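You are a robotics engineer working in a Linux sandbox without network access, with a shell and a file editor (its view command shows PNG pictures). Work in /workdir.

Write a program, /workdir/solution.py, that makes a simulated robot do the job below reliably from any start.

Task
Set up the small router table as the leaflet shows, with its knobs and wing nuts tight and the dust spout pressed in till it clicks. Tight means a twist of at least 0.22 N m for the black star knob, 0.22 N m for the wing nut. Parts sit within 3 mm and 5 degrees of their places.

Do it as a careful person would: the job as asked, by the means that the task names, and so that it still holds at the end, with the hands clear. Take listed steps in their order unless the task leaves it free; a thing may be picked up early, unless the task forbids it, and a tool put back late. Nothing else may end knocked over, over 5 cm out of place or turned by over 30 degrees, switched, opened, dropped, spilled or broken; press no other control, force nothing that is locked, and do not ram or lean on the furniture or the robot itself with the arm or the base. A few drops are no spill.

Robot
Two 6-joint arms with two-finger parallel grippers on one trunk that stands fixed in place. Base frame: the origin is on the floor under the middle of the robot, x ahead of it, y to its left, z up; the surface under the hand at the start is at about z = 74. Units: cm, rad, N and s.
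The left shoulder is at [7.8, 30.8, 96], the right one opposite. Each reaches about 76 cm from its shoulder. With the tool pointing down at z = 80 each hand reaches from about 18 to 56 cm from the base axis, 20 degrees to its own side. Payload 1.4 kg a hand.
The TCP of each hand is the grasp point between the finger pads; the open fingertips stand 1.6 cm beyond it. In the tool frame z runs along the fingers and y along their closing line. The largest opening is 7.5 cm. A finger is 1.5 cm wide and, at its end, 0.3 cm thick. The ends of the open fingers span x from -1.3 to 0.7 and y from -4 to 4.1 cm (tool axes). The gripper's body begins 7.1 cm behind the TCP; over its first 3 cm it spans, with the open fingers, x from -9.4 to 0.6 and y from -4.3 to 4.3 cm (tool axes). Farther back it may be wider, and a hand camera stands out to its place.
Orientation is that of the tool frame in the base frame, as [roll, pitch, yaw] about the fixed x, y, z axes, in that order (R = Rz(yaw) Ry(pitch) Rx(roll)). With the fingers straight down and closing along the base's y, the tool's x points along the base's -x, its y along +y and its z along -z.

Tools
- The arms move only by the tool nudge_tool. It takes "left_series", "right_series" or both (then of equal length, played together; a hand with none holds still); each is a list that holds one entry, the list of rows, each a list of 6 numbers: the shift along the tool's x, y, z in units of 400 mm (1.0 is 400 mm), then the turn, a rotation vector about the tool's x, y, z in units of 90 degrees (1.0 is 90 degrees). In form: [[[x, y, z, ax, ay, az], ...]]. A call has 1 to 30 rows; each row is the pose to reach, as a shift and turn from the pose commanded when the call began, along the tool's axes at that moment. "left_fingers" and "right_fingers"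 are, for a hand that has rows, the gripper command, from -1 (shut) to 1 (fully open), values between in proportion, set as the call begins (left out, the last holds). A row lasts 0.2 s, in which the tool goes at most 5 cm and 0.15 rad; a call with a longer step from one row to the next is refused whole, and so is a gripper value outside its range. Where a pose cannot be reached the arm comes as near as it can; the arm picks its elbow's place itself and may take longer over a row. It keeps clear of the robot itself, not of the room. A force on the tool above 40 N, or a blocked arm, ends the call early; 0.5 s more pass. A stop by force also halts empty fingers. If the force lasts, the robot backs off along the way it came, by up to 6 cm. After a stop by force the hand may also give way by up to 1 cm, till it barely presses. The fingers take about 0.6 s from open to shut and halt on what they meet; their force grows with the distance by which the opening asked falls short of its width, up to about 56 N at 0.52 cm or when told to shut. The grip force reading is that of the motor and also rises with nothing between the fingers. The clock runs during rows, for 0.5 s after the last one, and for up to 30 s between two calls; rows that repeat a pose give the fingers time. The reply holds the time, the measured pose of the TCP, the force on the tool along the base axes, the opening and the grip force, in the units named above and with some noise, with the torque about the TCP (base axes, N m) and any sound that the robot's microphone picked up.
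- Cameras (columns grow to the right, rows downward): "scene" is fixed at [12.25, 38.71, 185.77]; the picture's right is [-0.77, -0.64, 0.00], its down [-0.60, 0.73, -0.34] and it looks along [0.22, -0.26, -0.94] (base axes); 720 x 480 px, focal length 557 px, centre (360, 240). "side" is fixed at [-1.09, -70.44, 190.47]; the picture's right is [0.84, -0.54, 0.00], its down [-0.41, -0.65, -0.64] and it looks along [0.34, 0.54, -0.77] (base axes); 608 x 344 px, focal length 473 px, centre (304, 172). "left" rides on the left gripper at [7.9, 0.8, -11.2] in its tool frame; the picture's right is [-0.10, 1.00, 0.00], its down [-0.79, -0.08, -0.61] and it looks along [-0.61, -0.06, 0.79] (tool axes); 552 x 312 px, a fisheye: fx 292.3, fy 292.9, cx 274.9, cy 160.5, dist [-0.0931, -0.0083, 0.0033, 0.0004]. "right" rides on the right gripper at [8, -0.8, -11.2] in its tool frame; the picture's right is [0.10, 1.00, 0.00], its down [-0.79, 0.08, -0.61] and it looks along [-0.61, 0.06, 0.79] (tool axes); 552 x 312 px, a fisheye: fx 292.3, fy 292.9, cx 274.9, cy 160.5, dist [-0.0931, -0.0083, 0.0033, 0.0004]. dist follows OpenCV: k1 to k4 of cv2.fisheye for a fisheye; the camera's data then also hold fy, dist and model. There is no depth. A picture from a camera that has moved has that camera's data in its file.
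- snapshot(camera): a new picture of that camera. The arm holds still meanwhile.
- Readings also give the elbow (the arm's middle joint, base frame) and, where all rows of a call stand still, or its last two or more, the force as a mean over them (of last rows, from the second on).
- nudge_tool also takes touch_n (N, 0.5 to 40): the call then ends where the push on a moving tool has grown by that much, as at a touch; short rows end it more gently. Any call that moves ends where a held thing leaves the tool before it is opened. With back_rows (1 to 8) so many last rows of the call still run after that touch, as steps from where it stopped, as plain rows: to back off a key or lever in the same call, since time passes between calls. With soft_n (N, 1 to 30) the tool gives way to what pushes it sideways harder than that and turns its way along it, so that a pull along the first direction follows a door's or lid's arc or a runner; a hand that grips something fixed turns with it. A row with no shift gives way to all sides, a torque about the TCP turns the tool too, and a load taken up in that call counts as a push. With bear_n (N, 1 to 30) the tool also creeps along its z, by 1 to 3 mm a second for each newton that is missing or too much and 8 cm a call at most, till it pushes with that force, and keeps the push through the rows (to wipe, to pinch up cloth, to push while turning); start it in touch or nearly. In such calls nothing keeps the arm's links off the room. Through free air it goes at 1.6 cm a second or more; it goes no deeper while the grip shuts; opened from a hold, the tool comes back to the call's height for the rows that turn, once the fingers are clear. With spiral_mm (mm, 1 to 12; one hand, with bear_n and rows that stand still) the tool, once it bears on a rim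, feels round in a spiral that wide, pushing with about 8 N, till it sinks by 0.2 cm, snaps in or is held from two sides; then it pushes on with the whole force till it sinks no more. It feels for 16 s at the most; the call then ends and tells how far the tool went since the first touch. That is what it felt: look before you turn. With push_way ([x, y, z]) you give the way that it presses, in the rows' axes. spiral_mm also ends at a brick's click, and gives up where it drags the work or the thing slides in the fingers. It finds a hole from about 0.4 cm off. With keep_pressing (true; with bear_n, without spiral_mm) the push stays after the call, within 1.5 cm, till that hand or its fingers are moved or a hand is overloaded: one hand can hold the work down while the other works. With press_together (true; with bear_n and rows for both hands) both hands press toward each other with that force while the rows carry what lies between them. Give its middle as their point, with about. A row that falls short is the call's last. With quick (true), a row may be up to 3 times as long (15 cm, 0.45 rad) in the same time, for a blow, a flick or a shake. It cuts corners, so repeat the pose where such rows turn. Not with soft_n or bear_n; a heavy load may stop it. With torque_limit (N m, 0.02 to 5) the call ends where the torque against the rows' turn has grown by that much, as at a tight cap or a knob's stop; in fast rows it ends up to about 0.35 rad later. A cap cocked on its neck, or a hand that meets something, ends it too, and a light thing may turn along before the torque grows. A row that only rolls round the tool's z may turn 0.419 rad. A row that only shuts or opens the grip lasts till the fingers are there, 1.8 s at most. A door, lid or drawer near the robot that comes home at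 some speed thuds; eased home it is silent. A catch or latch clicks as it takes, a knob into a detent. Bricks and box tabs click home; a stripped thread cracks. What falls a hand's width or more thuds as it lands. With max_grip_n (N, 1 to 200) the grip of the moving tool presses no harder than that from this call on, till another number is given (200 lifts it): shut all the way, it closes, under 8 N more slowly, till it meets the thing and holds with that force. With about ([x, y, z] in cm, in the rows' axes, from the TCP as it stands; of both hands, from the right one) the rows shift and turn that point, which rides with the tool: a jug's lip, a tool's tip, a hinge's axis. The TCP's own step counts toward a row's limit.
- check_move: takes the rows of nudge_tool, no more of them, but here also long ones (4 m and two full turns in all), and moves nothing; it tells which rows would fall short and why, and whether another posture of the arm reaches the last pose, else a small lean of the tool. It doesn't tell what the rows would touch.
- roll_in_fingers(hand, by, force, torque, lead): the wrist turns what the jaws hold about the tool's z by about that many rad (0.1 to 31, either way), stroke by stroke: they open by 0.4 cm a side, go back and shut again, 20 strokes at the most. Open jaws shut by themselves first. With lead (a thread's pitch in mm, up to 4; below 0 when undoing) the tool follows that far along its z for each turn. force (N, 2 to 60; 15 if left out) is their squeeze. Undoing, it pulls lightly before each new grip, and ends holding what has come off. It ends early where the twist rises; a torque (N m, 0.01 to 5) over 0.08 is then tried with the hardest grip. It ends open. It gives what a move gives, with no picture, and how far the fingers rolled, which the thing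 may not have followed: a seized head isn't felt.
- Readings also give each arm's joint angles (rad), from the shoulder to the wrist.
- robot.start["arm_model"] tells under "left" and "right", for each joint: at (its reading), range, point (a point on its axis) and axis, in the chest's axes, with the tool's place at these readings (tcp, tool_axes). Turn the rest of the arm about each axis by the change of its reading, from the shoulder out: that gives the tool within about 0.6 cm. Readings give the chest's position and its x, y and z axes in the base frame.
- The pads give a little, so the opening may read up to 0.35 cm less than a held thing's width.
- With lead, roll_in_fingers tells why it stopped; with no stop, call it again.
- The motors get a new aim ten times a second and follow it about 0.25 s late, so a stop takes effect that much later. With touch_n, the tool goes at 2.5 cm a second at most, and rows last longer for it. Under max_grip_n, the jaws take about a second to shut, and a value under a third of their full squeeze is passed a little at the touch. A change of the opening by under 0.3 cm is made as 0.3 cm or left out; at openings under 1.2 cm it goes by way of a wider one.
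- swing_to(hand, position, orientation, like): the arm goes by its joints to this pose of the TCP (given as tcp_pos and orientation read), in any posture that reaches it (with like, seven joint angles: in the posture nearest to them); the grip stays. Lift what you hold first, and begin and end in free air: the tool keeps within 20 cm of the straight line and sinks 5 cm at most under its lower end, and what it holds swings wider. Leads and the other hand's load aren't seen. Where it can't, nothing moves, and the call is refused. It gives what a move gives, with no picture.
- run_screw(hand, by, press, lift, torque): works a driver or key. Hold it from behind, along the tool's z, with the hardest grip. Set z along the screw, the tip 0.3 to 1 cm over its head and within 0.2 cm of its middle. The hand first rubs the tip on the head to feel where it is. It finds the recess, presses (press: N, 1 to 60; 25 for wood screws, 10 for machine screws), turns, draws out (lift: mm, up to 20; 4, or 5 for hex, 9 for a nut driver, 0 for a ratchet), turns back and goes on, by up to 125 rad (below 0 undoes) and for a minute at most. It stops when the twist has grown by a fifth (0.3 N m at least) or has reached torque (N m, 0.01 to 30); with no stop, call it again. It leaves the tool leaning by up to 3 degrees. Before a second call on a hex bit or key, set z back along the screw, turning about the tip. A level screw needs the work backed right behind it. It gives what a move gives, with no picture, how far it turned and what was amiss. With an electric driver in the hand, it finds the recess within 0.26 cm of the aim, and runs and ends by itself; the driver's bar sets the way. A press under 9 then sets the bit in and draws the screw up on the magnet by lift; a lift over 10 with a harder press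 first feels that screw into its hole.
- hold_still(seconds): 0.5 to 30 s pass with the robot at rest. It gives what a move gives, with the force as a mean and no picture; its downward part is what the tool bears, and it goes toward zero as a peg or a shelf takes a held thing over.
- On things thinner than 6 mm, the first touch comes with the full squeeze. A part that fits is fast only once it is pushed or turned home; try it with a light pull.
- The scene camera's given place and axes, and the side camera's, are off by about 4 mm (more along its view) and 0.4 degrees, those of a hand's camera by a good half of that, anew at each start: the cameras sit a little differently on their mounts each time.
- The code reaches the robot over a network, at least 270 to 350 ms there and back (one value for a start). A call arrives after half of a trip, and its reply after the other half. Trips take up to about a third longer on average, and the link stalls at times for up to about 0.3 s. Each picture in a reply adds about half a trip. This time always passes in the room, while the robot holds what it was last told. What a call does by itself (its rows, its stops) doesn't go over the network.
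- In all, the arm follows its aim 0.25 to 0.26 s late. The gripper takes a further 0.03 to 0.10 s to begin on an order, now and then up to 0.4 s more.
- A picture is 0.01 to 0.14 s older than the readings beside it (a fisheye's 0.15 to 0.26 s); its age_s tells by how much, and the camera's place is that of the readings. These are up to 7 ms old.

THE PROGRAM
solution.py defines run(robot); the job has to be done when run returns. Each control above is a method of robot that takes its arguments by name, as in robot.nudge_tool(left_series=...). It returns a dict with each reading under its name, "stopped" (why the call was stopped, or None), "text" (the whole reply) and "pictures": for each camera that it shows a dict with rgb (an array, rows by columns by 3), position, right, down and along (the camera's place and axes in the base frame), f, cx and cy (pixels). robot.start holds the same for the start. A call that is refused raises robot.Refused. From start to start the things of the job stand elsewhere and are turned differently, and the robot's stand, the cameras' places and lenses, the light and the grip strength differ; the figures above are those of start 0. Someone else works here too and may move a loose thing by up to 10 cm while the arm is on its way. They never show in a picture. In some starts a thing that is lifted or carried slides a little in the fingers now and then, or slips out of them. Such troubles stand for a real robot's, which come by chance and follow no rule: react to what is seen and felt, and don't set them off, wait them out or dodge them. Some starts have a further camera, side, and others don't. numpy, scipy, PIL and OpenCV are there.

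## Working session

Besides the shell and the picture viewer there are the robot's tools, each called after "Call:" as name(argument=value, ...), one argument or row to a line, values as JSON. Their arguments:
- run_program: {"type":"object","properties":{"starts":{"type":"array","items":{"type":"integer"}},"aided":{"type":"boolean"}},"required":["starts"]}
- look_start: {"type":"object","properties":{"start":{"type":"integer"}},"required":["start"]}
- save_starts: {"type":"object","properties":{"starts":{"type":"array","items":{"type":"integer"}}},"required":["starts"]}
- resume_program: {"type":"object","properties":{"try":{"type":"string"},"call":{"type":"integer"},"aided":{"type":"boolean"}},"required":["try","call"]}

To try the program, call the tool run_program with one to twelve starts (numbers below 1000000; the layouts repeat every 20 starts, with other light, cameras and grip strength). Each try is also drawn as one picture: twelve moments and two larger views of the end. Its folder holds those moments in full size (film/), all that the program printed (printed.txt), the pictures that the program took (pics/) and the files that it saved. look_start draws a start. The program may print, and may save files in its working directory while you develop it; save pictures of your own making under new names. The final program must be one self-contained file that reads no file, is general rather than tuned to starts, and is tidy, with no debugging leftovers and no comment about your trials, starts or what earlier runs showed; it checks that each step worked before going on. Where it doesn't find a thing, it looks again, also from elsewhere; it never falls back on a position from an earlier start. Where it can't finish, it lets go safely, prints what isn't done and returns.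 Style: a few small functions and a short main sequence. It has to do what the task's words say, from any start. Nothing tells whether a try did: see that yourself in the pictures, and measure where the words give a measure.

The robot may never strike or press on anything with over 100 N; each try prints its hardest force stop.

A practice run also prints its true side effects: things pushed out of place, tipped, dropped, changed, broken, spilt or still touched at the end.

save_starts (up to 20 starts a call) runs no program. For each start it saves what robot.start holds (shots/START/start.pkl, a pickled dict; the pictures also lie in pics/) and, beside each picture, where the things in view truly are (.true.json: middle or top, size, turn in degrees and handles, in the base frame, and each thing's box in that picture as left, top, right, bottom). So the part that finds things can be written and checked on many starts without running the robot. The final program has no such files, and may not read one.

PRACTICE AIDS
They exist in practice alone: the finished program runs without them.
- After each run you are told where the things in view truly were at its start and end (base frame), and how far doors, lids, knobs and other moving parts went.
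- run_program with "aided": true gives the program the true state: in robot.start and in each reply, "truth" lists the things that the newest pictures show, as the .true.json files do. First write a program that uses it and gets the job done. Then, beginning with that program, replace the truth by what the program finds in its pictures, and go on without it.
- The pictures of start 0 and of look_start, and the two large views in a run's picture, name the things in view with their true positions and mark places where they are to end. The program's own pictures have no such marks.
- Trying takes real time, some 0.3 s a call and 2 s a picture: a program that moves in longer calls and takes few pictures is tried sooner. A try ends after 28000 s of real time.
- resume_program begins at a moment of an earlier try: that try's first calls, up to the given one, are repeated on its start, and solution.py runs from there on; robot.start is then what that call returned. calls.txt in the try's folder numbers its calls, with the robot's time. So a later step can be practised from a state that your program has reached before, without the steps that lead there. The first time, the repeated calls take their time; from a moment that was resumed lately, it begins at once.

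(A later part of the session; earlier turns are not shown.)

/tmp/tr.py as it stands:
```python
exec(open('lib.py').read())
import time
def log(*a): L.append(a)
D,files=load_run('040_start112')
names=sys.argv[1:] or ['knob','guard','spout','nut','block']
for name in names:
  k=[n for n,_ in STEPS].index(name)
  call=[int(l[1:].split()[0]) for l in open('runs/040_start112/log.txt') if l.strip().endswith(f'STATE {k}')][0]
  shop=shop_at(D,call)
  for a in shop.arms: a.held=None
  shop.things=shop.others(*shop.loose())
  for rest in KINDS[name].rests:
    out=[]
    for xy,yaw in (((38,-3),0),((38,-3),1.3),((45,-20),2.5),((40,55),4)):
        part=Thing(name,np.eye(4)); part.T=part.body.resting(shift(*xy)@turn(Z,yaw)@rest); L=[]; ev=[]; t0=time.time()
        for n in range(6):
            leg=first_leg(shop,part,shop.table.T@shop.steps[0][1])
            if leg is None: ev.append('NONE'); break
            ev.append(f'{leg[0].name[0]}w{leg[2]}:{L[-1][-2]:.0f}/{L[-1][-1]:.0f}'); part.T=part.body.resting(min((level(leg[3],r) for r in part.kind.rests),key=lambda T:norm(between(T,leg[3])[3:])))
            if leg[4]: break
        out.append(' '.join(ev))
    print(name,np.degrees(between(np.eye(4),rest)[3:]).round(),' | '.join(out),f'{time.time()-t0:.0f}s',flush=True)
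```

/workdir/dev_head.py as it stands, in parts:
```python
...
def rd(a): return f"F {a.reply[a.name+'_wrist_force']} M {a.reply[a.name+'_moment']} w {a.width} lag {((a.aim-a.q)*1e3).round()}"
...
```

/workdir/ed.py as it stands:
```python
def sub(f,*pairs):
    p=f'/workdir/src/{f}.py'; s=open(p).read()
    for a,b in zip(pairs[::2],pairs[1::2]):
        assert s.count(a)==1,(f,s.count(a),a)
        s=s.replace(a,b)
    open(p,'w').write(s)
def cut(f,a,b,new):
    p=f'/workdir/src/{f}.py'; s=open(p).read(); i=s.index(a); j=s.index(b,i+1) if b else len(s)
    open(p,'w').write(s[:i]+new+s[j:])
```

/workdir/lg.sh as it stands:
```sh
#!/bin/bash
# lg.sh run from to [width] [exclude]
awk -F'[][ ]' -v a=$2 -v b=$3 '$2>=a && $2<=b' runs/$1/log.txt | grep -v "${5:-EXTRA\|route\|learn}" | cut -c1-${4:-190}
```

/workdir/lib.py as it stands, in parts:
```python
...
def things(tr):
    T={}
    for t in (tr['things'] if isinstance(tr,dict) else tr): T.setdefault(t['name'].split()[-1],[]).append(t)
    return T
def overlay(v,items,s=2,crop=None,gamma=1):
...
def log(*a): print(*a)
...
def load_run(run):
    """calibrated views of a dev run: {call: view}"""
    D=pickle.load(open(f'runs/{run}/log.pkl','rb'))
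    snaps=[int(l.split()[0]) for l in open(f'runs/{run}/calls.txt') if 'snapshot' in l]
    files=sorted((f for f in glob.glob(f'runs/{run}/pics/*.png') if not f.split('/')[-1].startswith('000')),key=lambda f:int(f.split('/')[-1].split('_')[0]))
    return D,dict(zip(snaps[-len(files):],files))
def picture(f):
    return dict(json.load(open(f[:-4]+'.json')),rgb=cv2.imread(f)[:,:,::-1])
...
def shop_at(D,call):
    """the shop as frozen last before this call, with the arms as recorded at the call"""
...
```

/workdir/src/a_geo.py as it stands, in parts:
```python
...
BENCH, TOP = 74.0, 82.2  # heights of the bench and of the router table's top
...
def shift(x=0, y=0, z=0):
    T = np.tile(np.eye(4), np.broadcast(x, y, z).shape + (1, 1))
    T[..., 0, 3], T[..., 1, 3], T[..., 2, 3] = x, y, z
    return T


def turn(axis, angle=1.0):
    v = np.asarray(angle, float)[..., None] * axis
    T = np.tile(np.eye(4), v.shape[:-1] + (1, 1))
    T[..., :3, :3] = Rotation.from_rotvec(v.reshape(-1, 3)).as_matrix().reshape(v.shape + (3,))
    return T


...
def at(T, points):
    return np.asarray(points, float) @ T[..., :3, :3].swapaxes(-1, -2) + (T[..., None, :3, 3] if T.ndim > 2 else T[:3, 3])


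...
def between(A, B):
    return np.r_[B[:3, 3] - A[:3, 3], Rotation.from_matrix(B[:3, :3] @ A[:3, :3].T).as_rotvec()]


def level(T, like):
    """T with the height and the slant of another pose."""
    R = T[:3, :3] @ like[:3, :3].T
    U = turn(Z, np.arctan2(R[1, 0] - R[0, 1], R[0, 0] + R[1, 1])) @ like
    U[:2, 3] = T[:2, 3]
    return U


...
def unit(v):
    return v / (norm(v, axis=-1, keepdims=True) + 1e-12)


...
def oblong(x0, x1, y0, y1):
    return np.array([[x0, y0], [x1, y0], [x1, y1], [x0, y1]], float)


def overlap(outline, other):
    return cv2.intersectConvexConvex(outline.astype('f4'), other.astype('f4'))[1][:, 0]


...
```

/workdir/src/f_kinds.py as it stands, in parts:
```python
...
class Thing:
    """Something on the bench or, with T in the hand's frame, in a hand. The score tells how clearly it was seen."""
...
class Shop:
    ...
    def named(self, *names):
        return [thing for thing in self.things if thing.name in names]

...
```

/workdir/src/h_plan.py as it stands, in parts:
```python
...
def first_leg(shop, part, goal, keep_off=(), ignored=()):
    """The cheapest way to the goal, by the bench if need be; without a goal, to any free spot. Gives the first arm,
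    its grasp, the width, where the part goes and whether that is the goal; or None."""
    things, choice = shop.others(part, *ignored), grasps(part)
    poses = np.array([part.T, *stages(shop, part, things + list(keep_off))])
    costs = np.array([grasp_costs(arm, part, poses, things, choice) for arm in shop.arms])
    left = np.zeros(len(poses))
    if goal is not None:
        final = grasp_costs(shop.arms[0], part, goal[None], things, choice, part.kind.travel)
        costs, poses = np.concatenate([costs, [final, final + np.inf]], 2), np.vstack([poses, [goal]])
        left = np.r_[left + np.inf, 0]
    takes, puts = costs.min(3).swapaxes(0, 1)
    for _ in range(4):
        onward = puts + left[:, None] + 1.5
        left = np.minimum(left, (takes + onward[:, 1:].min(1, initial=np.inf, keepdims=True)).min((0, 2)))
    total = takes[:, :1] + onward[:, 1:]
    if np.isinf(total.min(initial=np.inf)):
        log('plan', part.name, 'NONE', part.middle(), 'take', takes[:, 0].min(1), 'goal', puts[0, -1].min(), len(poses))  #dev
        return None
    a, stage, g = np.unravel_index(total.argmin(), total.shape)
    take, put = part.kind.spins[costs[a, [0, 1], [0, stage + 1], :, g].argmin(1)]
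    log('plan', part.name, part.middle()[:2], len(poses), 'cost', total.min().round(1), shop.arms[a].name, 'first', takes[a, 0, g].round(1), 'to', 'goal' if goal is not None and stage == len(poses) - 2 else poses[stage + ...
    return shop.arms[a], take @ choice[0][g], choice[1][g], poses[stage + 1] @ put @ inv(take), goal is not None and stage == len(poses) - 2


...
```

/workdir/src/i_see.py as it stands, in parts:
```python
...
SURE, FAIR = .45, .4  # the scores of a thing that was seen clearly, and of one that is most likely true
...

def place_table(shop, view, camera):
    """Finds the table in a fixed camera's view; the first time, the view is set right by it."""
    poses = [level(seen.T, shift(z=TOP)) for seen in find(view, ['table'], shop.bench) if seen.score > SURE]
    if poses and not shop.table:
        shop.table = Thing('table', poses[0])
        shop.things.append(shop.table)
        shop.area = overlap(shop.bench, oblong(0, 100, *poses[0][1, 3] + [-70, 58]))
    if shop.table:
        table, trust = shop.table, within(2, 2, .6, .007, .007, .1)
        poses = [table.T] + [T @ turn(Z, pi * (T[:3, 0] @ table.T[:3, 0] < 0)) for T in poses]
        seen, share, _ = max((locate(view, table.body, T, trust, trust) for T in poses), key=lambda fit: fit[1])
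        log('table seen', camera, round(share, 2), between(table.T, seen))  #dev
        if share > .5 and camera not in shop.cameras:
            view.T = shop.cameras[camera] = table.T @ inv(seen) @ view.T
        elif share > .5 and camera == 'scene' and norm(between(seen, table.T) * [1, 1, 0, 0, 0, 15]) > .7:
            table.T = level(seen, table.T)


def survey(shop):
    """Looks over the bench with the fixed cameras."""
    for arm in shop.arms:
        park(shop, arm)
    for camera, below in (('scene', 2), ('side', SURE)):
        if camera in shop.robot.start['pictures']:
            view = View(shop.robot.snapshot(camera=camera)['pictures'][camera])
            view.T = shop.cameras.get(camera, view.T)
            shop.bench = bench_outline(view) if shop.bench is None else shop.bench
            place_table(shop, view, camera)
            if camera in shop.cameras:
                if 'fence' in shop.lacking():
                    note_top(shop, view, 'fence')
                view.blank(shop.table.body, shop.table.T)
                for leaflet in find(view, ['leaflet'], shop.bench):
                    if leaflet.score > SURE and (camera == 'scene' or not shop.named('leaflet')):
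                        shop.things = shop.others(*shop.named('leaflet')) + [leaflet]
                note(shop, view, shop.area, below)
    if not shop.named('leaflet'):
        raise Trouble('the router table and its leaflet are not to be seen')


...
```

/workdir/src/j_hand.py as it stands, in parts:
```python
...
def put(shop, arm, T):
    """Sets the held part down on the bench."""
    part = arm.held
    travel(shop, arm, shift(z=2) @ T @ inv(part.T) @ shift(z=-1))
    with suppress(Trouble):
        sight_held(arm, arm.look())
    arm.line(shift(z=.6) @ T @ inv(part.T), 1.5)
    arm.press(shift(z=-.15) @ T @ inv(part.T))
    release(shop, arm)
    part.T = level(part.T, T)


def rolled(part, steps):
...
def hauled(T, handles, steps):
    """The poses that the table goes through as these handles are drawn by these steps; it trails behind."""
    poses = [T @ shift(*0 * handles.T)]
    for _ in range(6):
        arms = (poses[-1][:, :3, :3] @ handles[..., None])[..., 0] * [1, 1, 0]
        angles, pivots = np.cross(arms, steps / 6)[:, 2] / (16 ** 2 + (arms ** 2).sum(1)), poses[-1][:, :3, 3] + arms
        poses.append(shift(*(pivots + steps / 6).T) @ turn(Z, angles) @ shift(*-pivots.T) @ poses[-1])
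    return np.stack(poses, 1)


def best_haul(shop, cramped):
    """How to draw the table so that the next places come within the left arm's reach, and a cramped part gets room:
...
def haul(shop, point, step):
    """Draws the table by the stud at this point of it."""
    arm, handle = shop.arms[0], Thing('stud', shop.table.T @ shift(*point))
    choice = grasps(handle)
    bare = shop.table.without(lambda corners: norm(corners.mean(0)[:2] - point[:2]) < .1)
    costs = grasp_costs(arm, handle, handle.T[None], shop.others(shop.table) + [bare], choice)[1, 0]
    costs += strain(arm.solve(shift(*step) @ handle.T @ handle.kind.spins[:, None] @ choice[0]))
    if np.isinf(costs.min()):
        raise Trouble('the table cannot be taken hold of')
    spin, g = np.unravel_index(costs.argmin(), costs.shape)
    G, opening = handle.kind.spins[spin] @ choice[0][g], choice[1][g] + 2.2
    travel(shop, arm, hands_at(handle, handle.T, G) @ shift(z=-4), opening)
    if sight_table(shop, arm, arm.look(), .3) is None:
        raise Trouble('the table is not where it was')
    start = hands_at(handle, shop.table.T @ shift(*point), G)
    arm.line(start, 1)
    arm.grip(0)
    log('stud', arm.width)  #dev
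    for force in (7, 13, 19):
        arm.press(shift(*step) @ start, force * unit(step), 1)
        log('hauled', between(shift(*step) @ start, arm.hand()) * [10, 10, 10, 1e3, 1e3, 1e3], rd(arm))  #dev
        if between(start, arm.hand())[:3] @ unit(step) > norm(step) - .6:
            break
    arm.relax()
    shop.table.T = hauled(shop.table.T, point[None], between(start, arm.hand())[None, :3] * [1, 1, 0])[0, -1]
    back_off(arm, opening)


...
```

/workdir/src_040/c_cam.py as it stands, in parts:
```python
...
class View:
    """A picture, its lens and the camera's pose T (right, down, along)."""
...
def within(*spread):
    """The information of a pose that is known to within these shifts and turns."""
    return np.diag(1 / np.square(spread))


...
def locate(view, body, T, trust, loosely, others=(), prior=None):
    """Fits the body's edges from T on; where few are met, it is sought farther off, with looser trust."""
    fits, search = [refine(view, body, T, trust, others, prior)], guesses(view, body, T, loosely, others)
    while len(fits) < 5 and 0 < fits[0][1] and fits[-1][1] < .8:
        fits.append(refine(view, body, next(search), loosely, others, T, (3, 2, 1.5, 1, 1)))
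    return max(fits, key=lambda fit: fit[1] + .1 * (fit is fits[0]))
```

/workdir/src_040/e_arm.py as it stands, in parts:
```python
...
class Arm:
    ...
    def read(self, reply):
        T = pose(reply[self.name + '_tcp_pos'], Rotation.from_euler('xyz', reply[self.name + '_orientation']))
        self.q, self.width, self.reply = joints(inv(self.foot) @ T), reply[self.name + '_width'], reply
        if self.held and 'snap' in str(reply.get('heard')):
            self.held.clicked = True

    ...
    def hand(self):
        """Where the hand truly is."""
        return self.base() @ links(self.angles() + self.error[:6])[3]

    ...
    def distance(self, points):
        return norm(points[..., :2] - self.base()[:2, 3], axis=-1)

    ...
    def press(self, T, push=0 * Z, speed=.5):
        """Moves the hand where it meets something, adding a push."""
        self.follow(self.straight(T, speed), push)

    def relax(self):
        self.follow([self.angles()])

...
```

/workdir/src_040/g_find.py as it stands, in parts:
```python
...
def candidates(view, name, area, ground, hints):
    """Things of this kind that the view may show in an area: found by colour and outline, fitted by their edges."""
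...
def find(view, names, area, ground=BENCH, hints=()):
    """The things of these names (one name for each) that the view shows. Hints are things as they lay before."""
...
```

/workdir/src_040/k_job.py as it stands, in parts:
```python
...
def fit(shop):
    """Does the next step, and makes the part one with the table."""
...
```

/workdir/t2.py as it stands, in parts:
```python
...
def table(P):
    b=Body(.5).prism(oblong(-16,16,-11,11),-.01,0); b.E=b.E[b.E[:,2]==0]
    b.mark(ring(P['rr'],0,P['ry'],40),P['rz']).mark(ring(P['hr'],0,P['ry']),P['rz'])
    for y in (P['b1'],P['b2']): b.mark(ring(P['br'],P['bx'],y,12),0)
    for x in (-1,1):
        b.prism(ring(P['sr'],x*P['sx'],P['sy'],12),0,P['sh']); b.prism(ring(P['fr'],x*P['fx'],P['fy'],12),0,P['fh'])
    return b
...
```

```bash
cd /workdir && cat > /tmp/e.py <<'EOF'
from ed import *
sub('h_plan', """    for _ in range(4):
        onward""", """    for _ in range(6):
        onward""")
sub('i_see', """        seen, share, _ = max((locate(view, table.body, T, trust, trust) for T in poses), key=lambda fit: fit[1])
""", """        seen, share, _ = max((locate(view, table.body, T, trust, trust) for T in poses), key=lambda fit: fit[1])
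""")
EOF
PYTHONPATH=. python3 /tmp/e.py; sed -i 's/for n in range(6):/for n in range(8):/' /tmp/tr.py; (time python3 /tmp/tr.py guard) 2>&1; ./lg.sh 040_start82 700 800 200 "follow|route|learn" | tail -60
```

```text
guard [21.  0.  0.] lw1.4:29/21 | lw1.4:22/5 | rw1.4:23/23 lw1.4:23/10 | lw1.4:23/10 1s
guard [0. 0. 0.] lw1.4:10/10 | lw1.4:10/10 | rw1.4:10/23 lw1.4:23/10 | lw1.4:10/10 1s
guard [-90.   0.   0.] rw7.0:8/8 rw7.0:33/57 lw1.4:10/10 | lw7.0:13/13 lw7.0:33/57 lw1.4:10/10 | rw7.0:49/41 lw1.4:10/10 | lw7.0:2/2 lw7.0:33/57 lw1.4:10/10 6s
guard [141.   0.   0.] rw7.0:9/30 rw7.0:30/46 lw7.0:8/8 lw7.0:33/57 lw1.4:10/10 | lw7.0:29/10 lw7.0:30/46 lw7.0:13/13 lw7.0:33/57 lw1.4:10/10 | rw7.0:29/10 rw7.0:30/46 lw7.0:8/8 lw7.0:33/57 lw1.4:10/10 | lw7.0:3/36 rw7.0:30/46 lw7.0:8/8 lw7.0:33/57 lw1.4:10/10 11s
guard [180.   0.   0.] lw7.0:10/10 lw7.0:30/46 lw7.0:13/13 lw7.0:33/57 lw1.4:10/10 | rw7.0:30/46 lw7.0:8/8 lw7.0:33/57 lw1.4:10/10 | rw7.0:46/31 rw7.0:8/8 rw7.0:33/57 lw1.4:10/10 | lw7.0:10/10 rw7.0:30/46 lw7.0:8/8 lw7.0:33/57 lw1.4:10/10 11s

real	1m49.930s
user	1m52.117s
sys	0m16.983s
[762 2047]    follow left 8 miss [ 1.38  2.19 -0.53  1.78 -1.58 -4.15]
[763 2048] stud 0.5
[764 2055]    follow left 28 miss [-22.06 -17.31  -1.33 -87.11  83.14  -7.24]
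[764 2055] hauled [-22.06 -17.31  -1.33 -87.11  83.14  -7.24] F [-9.6, -10.6, 1.9] M [0.05, 0.18, 0.09] w 0.5 lag [  38.   11.  -47. -170. -169.   31.]
[765 2058]    follow left 7 miss [-12.05   1.08  -0.77 -12.47  41.88  -2.11]
[765 2058] hauled [-12.05   1.08  -0.77 -12.47  41.88  -2.11] F [-9.7, -8.4, -2.5] M [-0.77, -0.44, 0.01] w 0.53 lag [  35.  -34.  -56. -210. -219.   16.]
[766 2059]    follow left 1 miss [-2.38 -1.41 -0.06 -7.76 10.59 -1.36]
[768 2063]    follow left 6 miss [-1.32  0.5   0.8  -1.87 -1.09  1.97]
[768 2063] route left [31.73 23.89 90.45] len 28.0 gap [3.38 3.46] 3.2
[769 2067]    follow left 11 miss [-0.67 -0.15 -0.33 -4.03  3.33  3.13]
[770 2067] table left share 0.83 sd [0.35 0.28 0.49 3.71 5.68 2.81]
[770 2067] learn left 0.7 [ -7.92  -6.45   0.05   0.46  -1.42 -50.2 ]
[770 2067] haul [ 3.5  -7.68  1.4 ] [11.82 -2.08  0.  ] cost 7.4 far [0. 0. 0. 0. 0. 0.] yaw 2.0 edge 8.6 []
[770 2067] route left [28.48 21.69 89.46] len 46.0 gap [2.72 2.39] 2.7
[771 2074]    follow left 17 miss [ 0.34 -0.68  1.38 -4.39 -6.5  -1.18]
[772 2074] table left share 0.84 sd [0.4  0.47 0.47 4.25 4.08 2.69]
[772 2074] learn left 0.4 [ 0.39 -0.68  0.79 -0.05 -0.14 -8.92]
[773 2077]    follow left 8 miss [-1.83  2.45 -1.26 -0.07  0.29  5.59]
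[774 2079] stud 0.5
[775 2084]    follow left 21 miss [-92.37  -9.6    1.99 -61.79 359.77 -48.93]
[775 2084] hauled [-92.37  -9.6    1.99 -61.79 359.77 -48.93] F [-26.7, -2.0, 1.8] M [-0.18, -0.38, 0.05] w 0.82 lag [  34.   10. -110. -415. -149.  -64.]
[776 2089]    follow left 18 miss [ -35.57  -54.05    5.03 -216.51  125.98  -68.3 ]
[776 2089] hauled [ -35.57  -54.05    5.03 -216.51  125.98  -68.3 ] F [-25.7, -7.2, 1.7] M [-0.27, -0.2, -0.04] w 0.53 lag [  72.    8.  -93. -381. -273.  -85.]
[777 2092] EXTRA {'stopped': 'stopped in row 12 (left hand): the arm was blocked; the commanded pose is now the measured one', 'stopped in row 12 (left hand)': 'the arm was blocked; the commanded pose
[777 2092] STOP {'stopped': 'stopped in row 12 (left hand): the arm was blocked; the commanded pose is now the measured one', 'stopped in row 12 (left hand)': 'the arm was blocked; the commanded pose 
[778 2093] TROUBLE the left arm was stopped
[781 2098]    follow left 5 miss [ 0.14  0.15  0.71 -2.47 -4.77 -2.63]
[782 2099] route left [ 10.66  56.97 101.99] len 94.0 gap [0.85 4.  ] 1.6
[784 2108]    follow left 33 miss [ 0.31 -0.9  -1.5  -5.07  2.16 -2.66]
[785 2108] table seen scene 0.15 [ 0.06 -0.13 -0.01  0.    0.    0.  ]
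[785 2108]    noted block [48.58 45.96 76.4 ] 0.87 [0.87 1.  ] [ 5.86 -0.43 -0.01] tilt 0.4/0 yaw -0.1/0.0
[785 2108]    noted nut [ 26.45 -18.62  74.52] 0.77 [0.79 0.97] [ 8.5  -3.05 -1.88] tilt 114.0/90 yaw 171.2/177.0
[785 2108]    noted featherboard [48.9 62.  74.6] 0.77 [0.85 0.86] [ 5.01 -0.96 -0.  ] tilt 0.1/0 yaw -158.0/-158.0
[785 2108]    noted riser [37.79 71.37 74.6 ] 0.73 [0.81 0.87] [ 4.88 -0.33  0.04] tilt 0.1/0 yaw 8.6/-172.0
[785 2108]    noted nut [ 52.43 -29.89  74.62] 0.73 [0.76 0.93] [10.19 -3.95 -0.8 ] tilt 90.0/90 yaw -58.5/-52.0
[785 2108]    noted rack [ 48.85 -13.56  74.59] 0.66 [0.86 0.66] None
[785 2108]    noted guard [ 54.33 -18.18  75.79] 0.64 [0.64 0.99] [10.28 -2.77 -3.07] tilt 0.2/7 yaw -147.4/-151.0
[786 2108] table seen side 0.23 [ 0.1  -0.72 -0.07  0.    0.   -0.03]
[786 2108] haul [ 3.5  -7.68  1.4 ] [-0. -8.  0.] cost 4.0 far [0. 0. 0. 0. 0. 0.] yaw 12.0 edge 1.4 []
[786 2108] route left [27.94 23.26 89.49] len 88.0 gap [4.   2.39] 2.9
[788 2126]    follow left 31 miss [-0.31 -0.3   0.94 -4.59 -1.49  2.48]
[789 2126] table left share 0.09 sd [ 1.79  1.02  1.57  8.51  8.76 12.88]
[789 2126] TROUBLE the table is not where it was
[791 2129] route left [ 10.66  56.97 101.99] len 86.0 gap [2.46 4.  ] 2.8
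[793 2138]    follow left 30 miss [ 0.75 -0.25 -1.1  -6.58  1.61 -3.13]
[794 2138] table seen scene 0.15 [ 0.03 -0.18 -0.01 -0.   -0.    0.  ]
[794 2138]    noted block [48.58 45.95 76.4 ] 0.86 [0.86 1.  ] [ 5.86 -0.52 -0.01] tilt 0.4/0 yaw -0.2/0.0
[794 2138]    noted featherboard [48.9 62.  74.6] 0.76 [0.85 0.85] [ 5.02 -0.96 -0.01] tilt 0.1/0 yaw -158.0/-158.0
[794 2138]    noted nut [ 26.44 -18.62  74.52] 0.76 [0.77 0.97] [ 8.45 -3.03 -1.89] tilt 114.0/90 yaw 171.1/177.0
[794 2138]    noted riser [37.79 71.37 74.6 ] 0.74 [0.82 0.87] [ 4.85 -0.34  0.05] tilt 0.1/0 yaw 8.6/-172.0
[794 2138]    noted nut [ 52.42 -29.88  74.62] 0.73 [0.77 0.93] [10.1  -3.92 -0.8 ] tilt 90.0/90 yaw -58.5/-52.0
[794 2138]    noted rack [ 48.84 -13.56  74.59] 0.65 [0.86 0.66] None
[794 2138]    noted guard [ 54.33 -18.18  75.79] 0.64 [0.64 0.99] [10.33 -2.77 -3.07] tilt 0.2/7 yaw -147.4/-151.0
[795 2138] table seen side 0.23 [ 0.08 -0.77 -0.07  0.    0.   -0.03]
[795 2138] haul [ 3.5  -7.68  1.4 ] [-0. -8.  0.] cost 4.0 far [0. 0. 0. 0. 0. 0.] yaw 12.0 edge 1.4 []
[795 2138] route left [29.   22.98 89.57] len 102.0 gap [4.   2.44] 2.9
[797 2160]    follow left 36 miss [-0.38 -0.49  0.87 -6.38 -5.61  5.96]
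[798 2160] table left share 0.02 sd [ 1.72  1.59  2.48 10.   10.03 23.71]
[798 2160] TROUBLE the table is not where it was
[800 2163] route left [ 10.66  56.97 101.99] len 101.0 gap [2.49 4.  ] 2.8
```

```bash
cd /workdir && for d in runs/03[6-9]* runs/040*; do grep -h "\] hauled\|\] stud" $d/log.txt | python3 -c "
import sys,re
o=[]
for l in sys.stdin:
    if 'stud' in l: o.append('|'); continue
    v=[float(x) for x in re.findall(r'-?\d+\.?\d*',l.split('hauled')[1])[:2]]
    o.append('%.0f'%((v[0]**2+v[1]**2)**.5))
if o: print('$d',*o)
"; done
```

```text
runs/038_start60 | 13
runs/038_start62 | 8 | 6 | 3
runs/038_start63 | 22 | 16 | 7
runs/038_start64 | 15
runs/038_start66 | 11 | 13 | 15 | 13 | 14 | 14 | 15
runs/038_start67 | 8
runs/038_start68 | 15
runs/038_start70 | 6
runs/038_start76 | 14
runs/038_start77 | 17 | 12 | 15 | 14 | 15 | 16 | 14 | 11 | 11 | 16 | 14
runs/039_start80 | 4 | 48 46
runs/039_start81 | 13 7
runs/039_start82 | 9 | 11 9 | 1
runs/039_start84 | 8 28 | 7 8 | 1 | 16 11 | 10 14 | 15 27 | 7 7
runs/039_start85 | 17 7
runs/039_start86 | 8 1
runs/039_start89 | 4 | 17 18 | 50 16 14 | 31 3
runs/039_start93 | 3 | 10 15
runs/039_start95 | 7 3 | 7 | 35
runs/039_start97 | 8 9 | 18 11 | 11 12 | 12 32 | 9 18 | 7 60 | 13 7
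runs/039_start98 | 5 | 4 | 17 10 | 14 9 15 | 2 | 8 27
runs/039_start99 | 5 | 7 17
runs/040_start103 | 10 29
runs/040_start107 | 6
runs/040_start108 | 10 2
runs/040_start110 | 3
runs/040_start114 | 6
runs/040_start115 | 7 10
runs/040_start116 | 15 3
runs/040_start119 | 8
runs/040_start82 | 9 15 | 5 | 16 10 | 5 | 5 | 28 12 | 93 65
runs/040_start99 | 6 | 28 26 | 73 | 71 | 73
```

```bash
cd /workdir && cat > /tmp/pt.py <<'EOF'
exec(open('lib.py').read())
import time
D,files=load_run('040_start82')
shop=shop_at(D,785); shop.area=shop.bench
print(shop.table.T[:3,3],np.degrees(between(np.eye(4),shop.table.T)[5]))
view=View(picture(files[785])); view.T=shop.cameras['scene']
t0=time.time()
for s in find(view,['table'],shop.bench): print('find',s.score,s.T[:3,3],np.degrees(between(np.eye(4),s.T)[5]))
for s in candidates(view,'table',shop.bench,BENCH,[]): print('cand',s.score,s.T[:3,3],np.degrees(between(np.eye(4),s.T)[5]))
print(time.time()-t0)
table=shop.table
for spread in ((6,6,.3,.007,.007,.3),(8,8,.3,.007,.007,.8)):
    t0=time.time(); trust=within(*spread)
    seen,share,_=locate(view,table.body,table.T,trust,trust)
    print(spread,share,seen[:3,3],np.degrees(between(np.eye(4),seen)[5]),time.time()-t0)
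cv2.imwrite('view/pt.png',overlay(view,[(table.body,table.T),(table.body,seen)],1.5))
EOF
python3 /tmp/pt.py
```

```text
[37.7  21.77 82.2 ] -120.27273369186348
find 0.32828277 [71.85 26.89 82.2 ] 0.29971031942600795
cand 0.31448233 [40.48 17.45 82.19] -89.80750955849606
cand 0.32828277 [71.85 26.89 82.2 ] 0.29971031942600795
0.3390693664550781
(6, 6, 0.3, 0.007, 0.007, 0.3) 0.40761116 [53.55 14.96 82.21] -84.87085736860234 0.4911367893218994
(8, 8, 0.3, 0.007, 0.007, 0.8) 0.3712727 [53.36 14.69 82.21] -86.23985548421985 0.3944225311279297
```

```bash
cd /workdir && grep -h "\] haul\|\] stud\|learn left" runs/040_start99/log.txt | grep -A2 "haul\|stud" | cut -c1-190 | head -50; echo; grep -h "\] haul\|\] stud\|TROUBLE\|STATE" runs/040_start82/log.txt | cut -c1-190 | head -60
```

```text
[96 254] haul [-3.5  -7.68  1.4 ] [-7.88  1.39  0.  ] cost 2.0 far [0. 0. 0. 0. 0. 0. 0. 0. 0. 0. 0.] yaw 3.0 edge 0.8 ['riser']
[100 270] learn left 0.1 [ 0.    0.    0.72 -3.23 -1.52  0.  ]
[102 273] learn left 0.0 [ 0.    0.    0.55 -2.47 -0.37 -0.  ]
[115 304] haul [-3.5  -7.68  1.4 ] [-7.88  1.39  0.  ] cost 2.0 far [0. 0. 0. 0. 0. 0. 0. 0. 0. 0. 0.] yaw 3.0 edge 0.8 []
[117 311] learn left 0.3 [ 0.47 -0.27  0.53 -3.23  1.07  0.71]
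[119 315] stud 0.52
[120 320] hauled [  4.18  -4.4   -1.62 -13.15 -16.5  -11.98] F [11.7, -3.9, -1.9] M [-0.07, 0.45, 0.01] w 0.54 lag [ 21. -24.  39. 164. -66.  35.]
[125 332] learn left 4.2 [  3.85  17.33  -0.13  -2.03   1.89 187.36]
[149 408] learn left 0.1 [ 0.    0.    1.04 -2.38  0.56 -0.  ]
--
[539 1460] haul [-3.5  -7.68  1.4 ] [ 7.52 -2.74  0.  ] cost 3.0 far [0. 0. 0. 0. 0. 0.] yaw 2.0 edge 6.3 []
[542 1475] learn left 1.2 [-0.11  0.15  0.43  3.38  5.69 -1.71]
[544 1480] stud 0.52
[545 1484] hauled [-26.71  -6.68  -2.21 -41.02  96.5    8.83] F [-16.3, 5.0, 0.9] M [-0.42, -0.84, -0.11] w 0.61 lag [ -18.   24.  -73. -214.    3.   21.]
[546 1487] hauled [-24.55  -7.4   -2.48 -44.98  90.14   5.88] F [-24.0, 4.5, 2.6] M [-0.44, -0.74, -0.08] w 0.61 lag [ -16.   14.  -95. -397.   -7.   73.]
[558 1520] haul [-3.5  -7.68  1.4 ] [ 7.88 -1.39  0.  ] cost 6.2 far [0. 0. 0. 0. 0. 0.] yaw 2.0 edge 8.7 []
[560 1528] learn left 0.2 [ 0.82 -1.38  0.17 -2.03  0.05  0.23]
[562 1532] stud 0.52
[563 1537] hauled [-72.05   9.76  -1.91  27.01 281.72 -15.88] F [-24.6, 4.9, 1.4] M [-0.03, -0.72, 0.06] w 0.85 lag [ -21.   20.  -99. -374.   47.  -63.]
[575 1568] haul [-3.5  -7.68  1.4 ] [8. 0. 0.] cost 6.2 far [0. 0. 0. 0. 0. 0.] yaw -0.0 edge 9.3 []
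[577 1576] learn left 0.3 [-1.35  0.54 -0.19  2.26 -0.78 -3.4 ]
[579 1581] stud 0.5
[580 1586] hauled [-71.01   0.8    0.05  12.14 281.11  -1.22] F [-22.0, -1.5, 3.4] M [0.32, -0.08, 0.04] w 0.5 lag [  17.   16.  -88. -382.    8.   20.]
[591 1614] haul [-3.5  -7.68  1.4 ] [ 7.88 -1.39  0.  ] cost 5.4 far [0. 0. 0. 0. 0. 0.] yaw 2.0 edge 9.6 []
[593 1621] learn left 0.7 [ 1.01 -0.99  0.21 -0.53 -5.38  0.71]
[595 1626] stud 0.52
[596 1631] hauled [-72.43  12.08   0.57  36.32 280.01  -6.68] F [-23.7, 5.1, 4.7] M [-0.39, -0.45, 0.15] w 0.74 lag [ -22.   26.  -91. -389.    6.  -56.]
[610 1673] learn left 0.0 [ 0.    0.    0.28  3.52 -3.71  0.  ]
[612 1675] learn left 0.0 [ 0.    0.    0.02  1.07 -3.38 -0.  ]

[34 101] STATE 0
[46 138] STATE held
[67 172] STATE 1
[128 354] STATE held
[168 420] STATE 2
[170 427] haul [-11.     7.15   1.3 ] [-3.86 -4.6   0.  ] cost 3.6 far [0. 0. 0. 0. 0. 0. 0. 0. 0. 0.] yaw 1.0 edge 0.3 []
[174 439] stud 0.72
[175 443] hauled [  3.66   7.72   0.03  22.33 -10.61   9.67] F [10.2, 7.1, 0.2] M [-0.03, 0.34, -0.02] w 0.72 lag [-48. -28.  30.  58. 130. -38.]
[176 445] hauled [-11.84  -9.28  -0.49 -17.31  34.08   0.12] F [8.1, 7.6, -0.2] M [0.15, -0.59, 0.03] w 0.74 lag [-34. -14.  27. 132. 192. -27.]
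[181 456] haul [-3.5  -7.68  1.4 ] [1.73 1.   0.  ] cost 2.0 far [0. 0. 0. 0. 0. 0. 0. 0. 0. 0.] yaw -2.0 edge 0.4 []
[185 467] stud 0.53
[186 469] hauled [-4.26  1.45 -0.    3.51 16.68 -2.64] F [-11.4, -0.7, 0.9] M [-0.22, -0.52, -0.03] w 0.53 lag [ 28.  14. -28. -55. -99.  34.]
[191 480] haul [ 3.5  -7.68  1.4 ] [-0. -2.  0.] cost 2.0 far [0. 0. 0. 0. 0. 0. 0. 0. 0. 0.] yaw 3.0 edge 0.2 []
[195 490] stud 0.5
[196 492] hauled [  1.13  16.02   0.24  59.62 -19.35   6.59] F [-2.3, 13.5, 0.9] M [-0.2, -0.23, -0.11] w 0.5 lag [ -29.   20.  -59. -155.   98.   -9.]
[197 494] hauled [  1.1  -10.12   0.11 -39.91  -4.17   0.12] F [-1.4, 13.4, -3.1] M [0.19, 0.22, -0.04] w 0.53 lag [ -32.    4.  -66. -245.  125.    8.]
[202 504] haul [-3.5  -7.68  1.4 ] [1.   1.73 0.  ] cost 1.7 far [0. 0. 0. 0. 0. 0. 0. 0. 0. 0.] yaw -3.0 edge 0.6 []
[206 515] stud 0.53
[207 516] hauled [ -2.91  -3.54  -0.29 -19.35  13.1   -4.2 ] F [-3.1, -8.6, 0.5] M [-0.05, -0.24, 0.07] w 0.53 lag [  32.  -19.   21.   63. -117.   23.]
[212 527] haul [ 3.5  -7.68  1.4 ] [0. 0. 0.] cost 1.3 far [0. 0. 0. 0. 0. 0. 0. 0. 0. 0.] yaw 0.0 edge 0.4 []
[214 532] haul [-11.     7.15   1.3 ] [ 1.29 -1.53  0.  ] cost 1.1 far [0. 0. 0. 0. 0. 0. 0. 0. 0. 0.] yaw -3.0 edge 0.3 []
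[218 544] stud 0.7
[219 546] hauled [-0.84  5.01 -0.39 15.11  2.09 -4.73] F [-7.9, 9.6, -0.9] M [-0.08, -0.17, -0.11] w 0.7 lag [ -31.   15.  -51. -131.   73.  -14.]
[224 556] haul [ 3.5  -7.68  1.4 ] [0. 0. 0.] cost 0.7 far [0. 0. 0. 0. 0. 0. 0. 0. 0. 0.] yaw 0.0 edge 0.4 []
[232 588] TROUBLE the washer is lost from sight
[250 638] STATE held
[270 677] STATE 3
[302 767] STATE held
[460 1167] STATE 4
[492 1262] STATE held
[601 1535] STATE 5
[648 1660] STATE held
[668 1695] STATE 6
[758 2034] haul [-3.5  -7.68  1.4 ] [ 9.   15.59  0.  ] cost 19.2 far [0. 0. 0. 0. 0. 0.] yaw -26.0 edge 1.8 []
[763 2048] stud 0.5
[764 2055] hauled [-22.06 -17.31  -1.33 -87.11  83.14  -7.24] F [-9.6, -10.6, 1.9] M [0.05, 0.18, 0.09] w 0.5 lag [  38.   11.  -47. -170. -169.   31.]
[765 2058] hauled [-12.05   1.08  -0.77 -12.47  41.88  -2.11] F [-9.7, -8.4, -2.5] M [-0.77, -0.44, 0.01] w 0.53 lag [  35.  -34.  -56. -210. -219.   16.]
[770 2067] haul [ 3.5  -7.68  1.4 ] [11.82 -2.08  0.  ] cost 7.4 far [0. 0. 0. 0. 0. 0.] yaw 2.0 edge 8.6 []
[774 2079] stud 0.5
[775 2084] hauled [-92.37  -9.6    1.99 -61.79 359.77 -48.93] F [-26.7, -2.0, 1.8] M [-0.18, -0.38, 0.05] w 0.82 lag [  34.   10. -110. -415. -149.  -64.]
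[776 2089] hauled [ -35.57  -54.05    5.03 -216.51  125.98  -68.3 ] F [-25.7, -7.2, 1.7] M [-0.27, -0.2, -0.04] w 0.53 lag [  72.    8.  -93. -381. -273.  -85.]
[778 2093] TROUBLE the left arm was stopped
[786 2108] haul [ 3.5  -7.68  1.4 ] [-0. -8.  0.] cost 4.0 far [0. 0. 0. 0. 0. 0.] yaw 12.0 edge 1.4 []
[789 2126] TROUBLE the table is not where it was
[795 2138] haul [ 3.5  -7.68  1.4 ] [-0. -8.  0.] cost 4.0 far [0. 0. 0. 0. 0. 0.] yaw 12.0 edge 1.4 []
[798 2160] TROUBLE the table is not where it was
[804 2176] haul [ 3.5  -7.68  1.4 ] [-0. -8.  0.] cost 4.0 far [0. 0. 0. 0. 0. 0.] yaw 12.0 edge 1.4 []
[807 2193] TROUBLE the table is not where it was
[813 2205] haul [ 3.5  -7.68  1.4 ] [-0. -8.  0.] cost 4.0 far [0. 0. 0. 0. 0. 0.] yaw 12.0 edge 1.4 []
[816 2223] TROUBLE the table is not where it was
[822 2236] haul [ 3.5  -7.68  1.4 ] [-0. -8.  0.] cost 4.0 far [0. 0. 0. 0. 0. 0.] yaw 12.0 edge 1.4 []
[825 2255] TROUBLE the table is not where it was
```

View /workdir/view/pt.png

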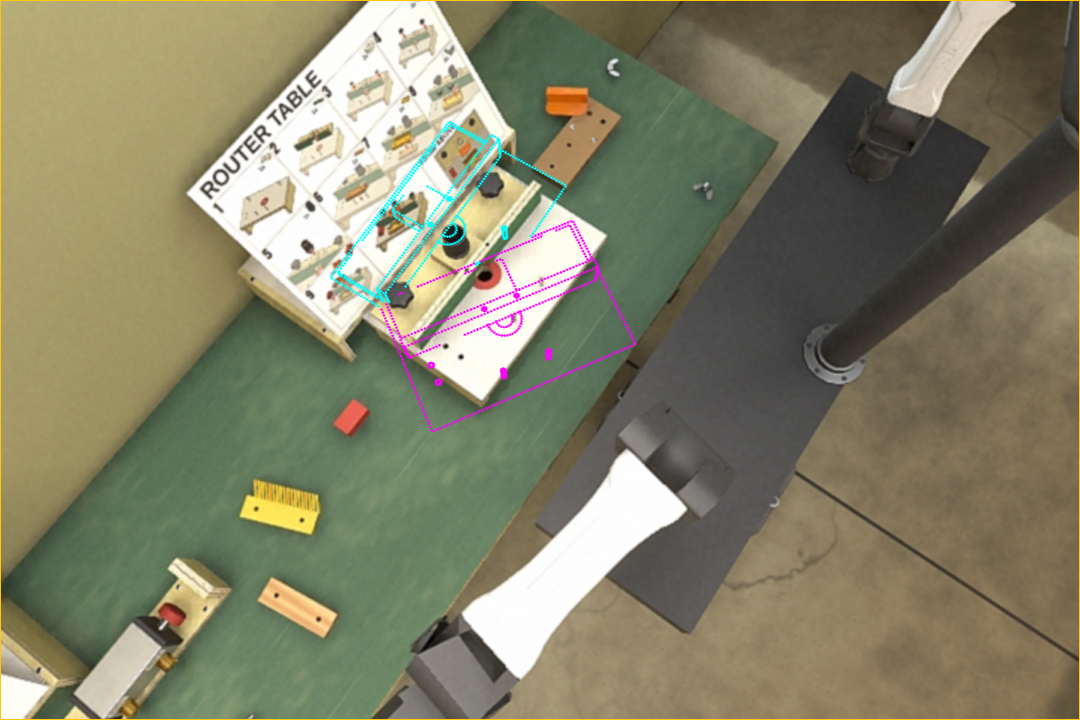

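```bash
cd /workdir && cat > /tmp/e.py <<'EOF'
from ed import *
cut('i_see', "def place_table(", "def survey(", '''def place_table(shop, view, camera):
    """Finds the table in a fixed camera's view; the first time, the view is set right by it."""
    found = sorted(candidates(view, 'table', shop.bench, BENCH, []), key=lambda seen: -seen.score)[:3]
    poses = [level(seen.T, shift(z=TOP)) for seen in found]
    if not shop.table and found and found[0].score > SURE:
        shop.table = Thing('table', poses[0])
        shop.things.append(shop.table)
        shop.area = overlap(shop.bench, oblong(0, 100, *poses[0][1, 3] + [-70, 58]))
    if shop.table:
        table, trust = shop.table, within(2, 2, .6, .007, .007, .1)
        poses = [table.T] + [T @ turn(Z, pi * (T[:3, 0] @ table.T[:3, 0] < 0)) for T in poses]
        seen, share, _ = max((locate(view, table.body, T, trust, trust) for T in poses), key=lambda fit: fit[1])
        log('table seen', camera, round(share, 2), between(table.T, seen))  #dev
        if share > .5 and camera not in shop.cameras:
            view.T = shop.cameras[camera] = table.T @ inv(seen) @ view.T
        elif share > .5 and camera == 'scene' and norm(between(seen, table.T) * [1, 1, 0, 0, 0, 15]) > .7:
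            table.T = level(seen, table.T)


''')
sub('j_hand', """    for force in (7, 13, 19):
        arm.press(shift(*step) @ start, force * unit(step), 1)
        log('hauled', between(shift(*step) @ start, arm.hand()) * [10, 10, 10, 1e3, 1e3, 1e3], rd(arm))  #dev
        if between(start, arm.hand())[:3] @ unit(step) > norm(step) - .6:
            break
    arm.relax()
""", """    with suppress(Trouble):
        for force in (7, 13, 19):
            arm.press(shift(*step) @ start, force * unit(step), 1)
            log('hauled', between(shift(*step) @ start, arm.hand()) * [10, 10, 10, 1e3, 1e3, 1e3], rd(arm))  #dev
            if not .6 < norm(step) - between(start, arm.hand())[:3] @ unit(step) < 5.5:  # it is there, or it is blocked
                break
    arm.relax()
""")
EOF
PYTHONPATH=. python3 /tmp/e.py; cat > /tmp/pt.py <<'EOF'
exec(open('lib.py').read())
import time
D,files=load_run('040_start82')
shop=shop_at(D,785); shop.area=shop.bench
for call in (785,794):
    shop=shop_at(D,785)
    view=View(picture(files[call])); view.T=shop.cameras['scene']
    t0=time.time(); place_table(shop,view,'scene'); print(shop.table.T[:3,3],np.degrees(between(np.eye(4),shop.table.T)[5]),time.time()-t0)
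for run,calls in (('040_start82',(758,770)),('040_start99',(539,558,575))):
    D,files=load_run(run)
    for call in calls:
        shop=shop_at(D,call); print(run,call,shop.table.T[:3,3],np.degrees(between(np.eye(4),shop.table.T)[5]),[n for n,_ in shop.steps][:1],shop.named('leaflet')[0].T[:3,3],shop.arms[0].distance(at(shop.table.T,[p[:3,3] for _,p in shop.steps])))
        best_haul(shop,None)
EOF
python3 /tmp/pt.py
```

```text
table seen scene 0.87 [ 6.54 -4.22  0.19  0.    0.    0.53]
[44.25 17.54 82.2 ] -89.81377027879121 1.1275277137756348
table seen scene 0.87 [ 6.54 -4.22  0.19  0.    0.    0.53]
[44.24 17.55 82.2 ] -89.80821090259933 1.0928397178649902
040_start82 758 [33.29  9.69 82.2 ] -92.28584347450682 ['riser'] [64.16 17.13 74.05] [26.84 27.7  29.43 24.48 32.66 24.28]
040_start82 770 [37.66 21.84 82.2 ] -119.76196779947952 ['riser'] [64.16 17.13 74.05] [23.87 25.   22.92 25.26 31.15 33.89]
haul [ 3.5  -7.68  1.4 ] [ 1.39 -7.88  0.  ] cost 3.9 far [0. 0. 0. 0. 0. 0.] yaw 12.0 edge 2.8 []
040_start99 539 [43.42 29.46 82.2 ] -78.38638497161016 ['riser'] [73.91 22.32 74.07] [30.35 31.51 31.48 29.59 37.75 33.95]
040_start99 558 [43.4  29.47 82.2 ] -78.48539822994259 ['riser'] [73.91 22.32 74.07] [30.33 31.49 31.46 29.58 37.74 33.97]
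040_start99 575 [48.12 27.89 82.2 ] -65.53475634892713 ['riser'] [73.91 22.32 74.07] [35.92 36.93 37.94 34.13 42.51 35.29]
```

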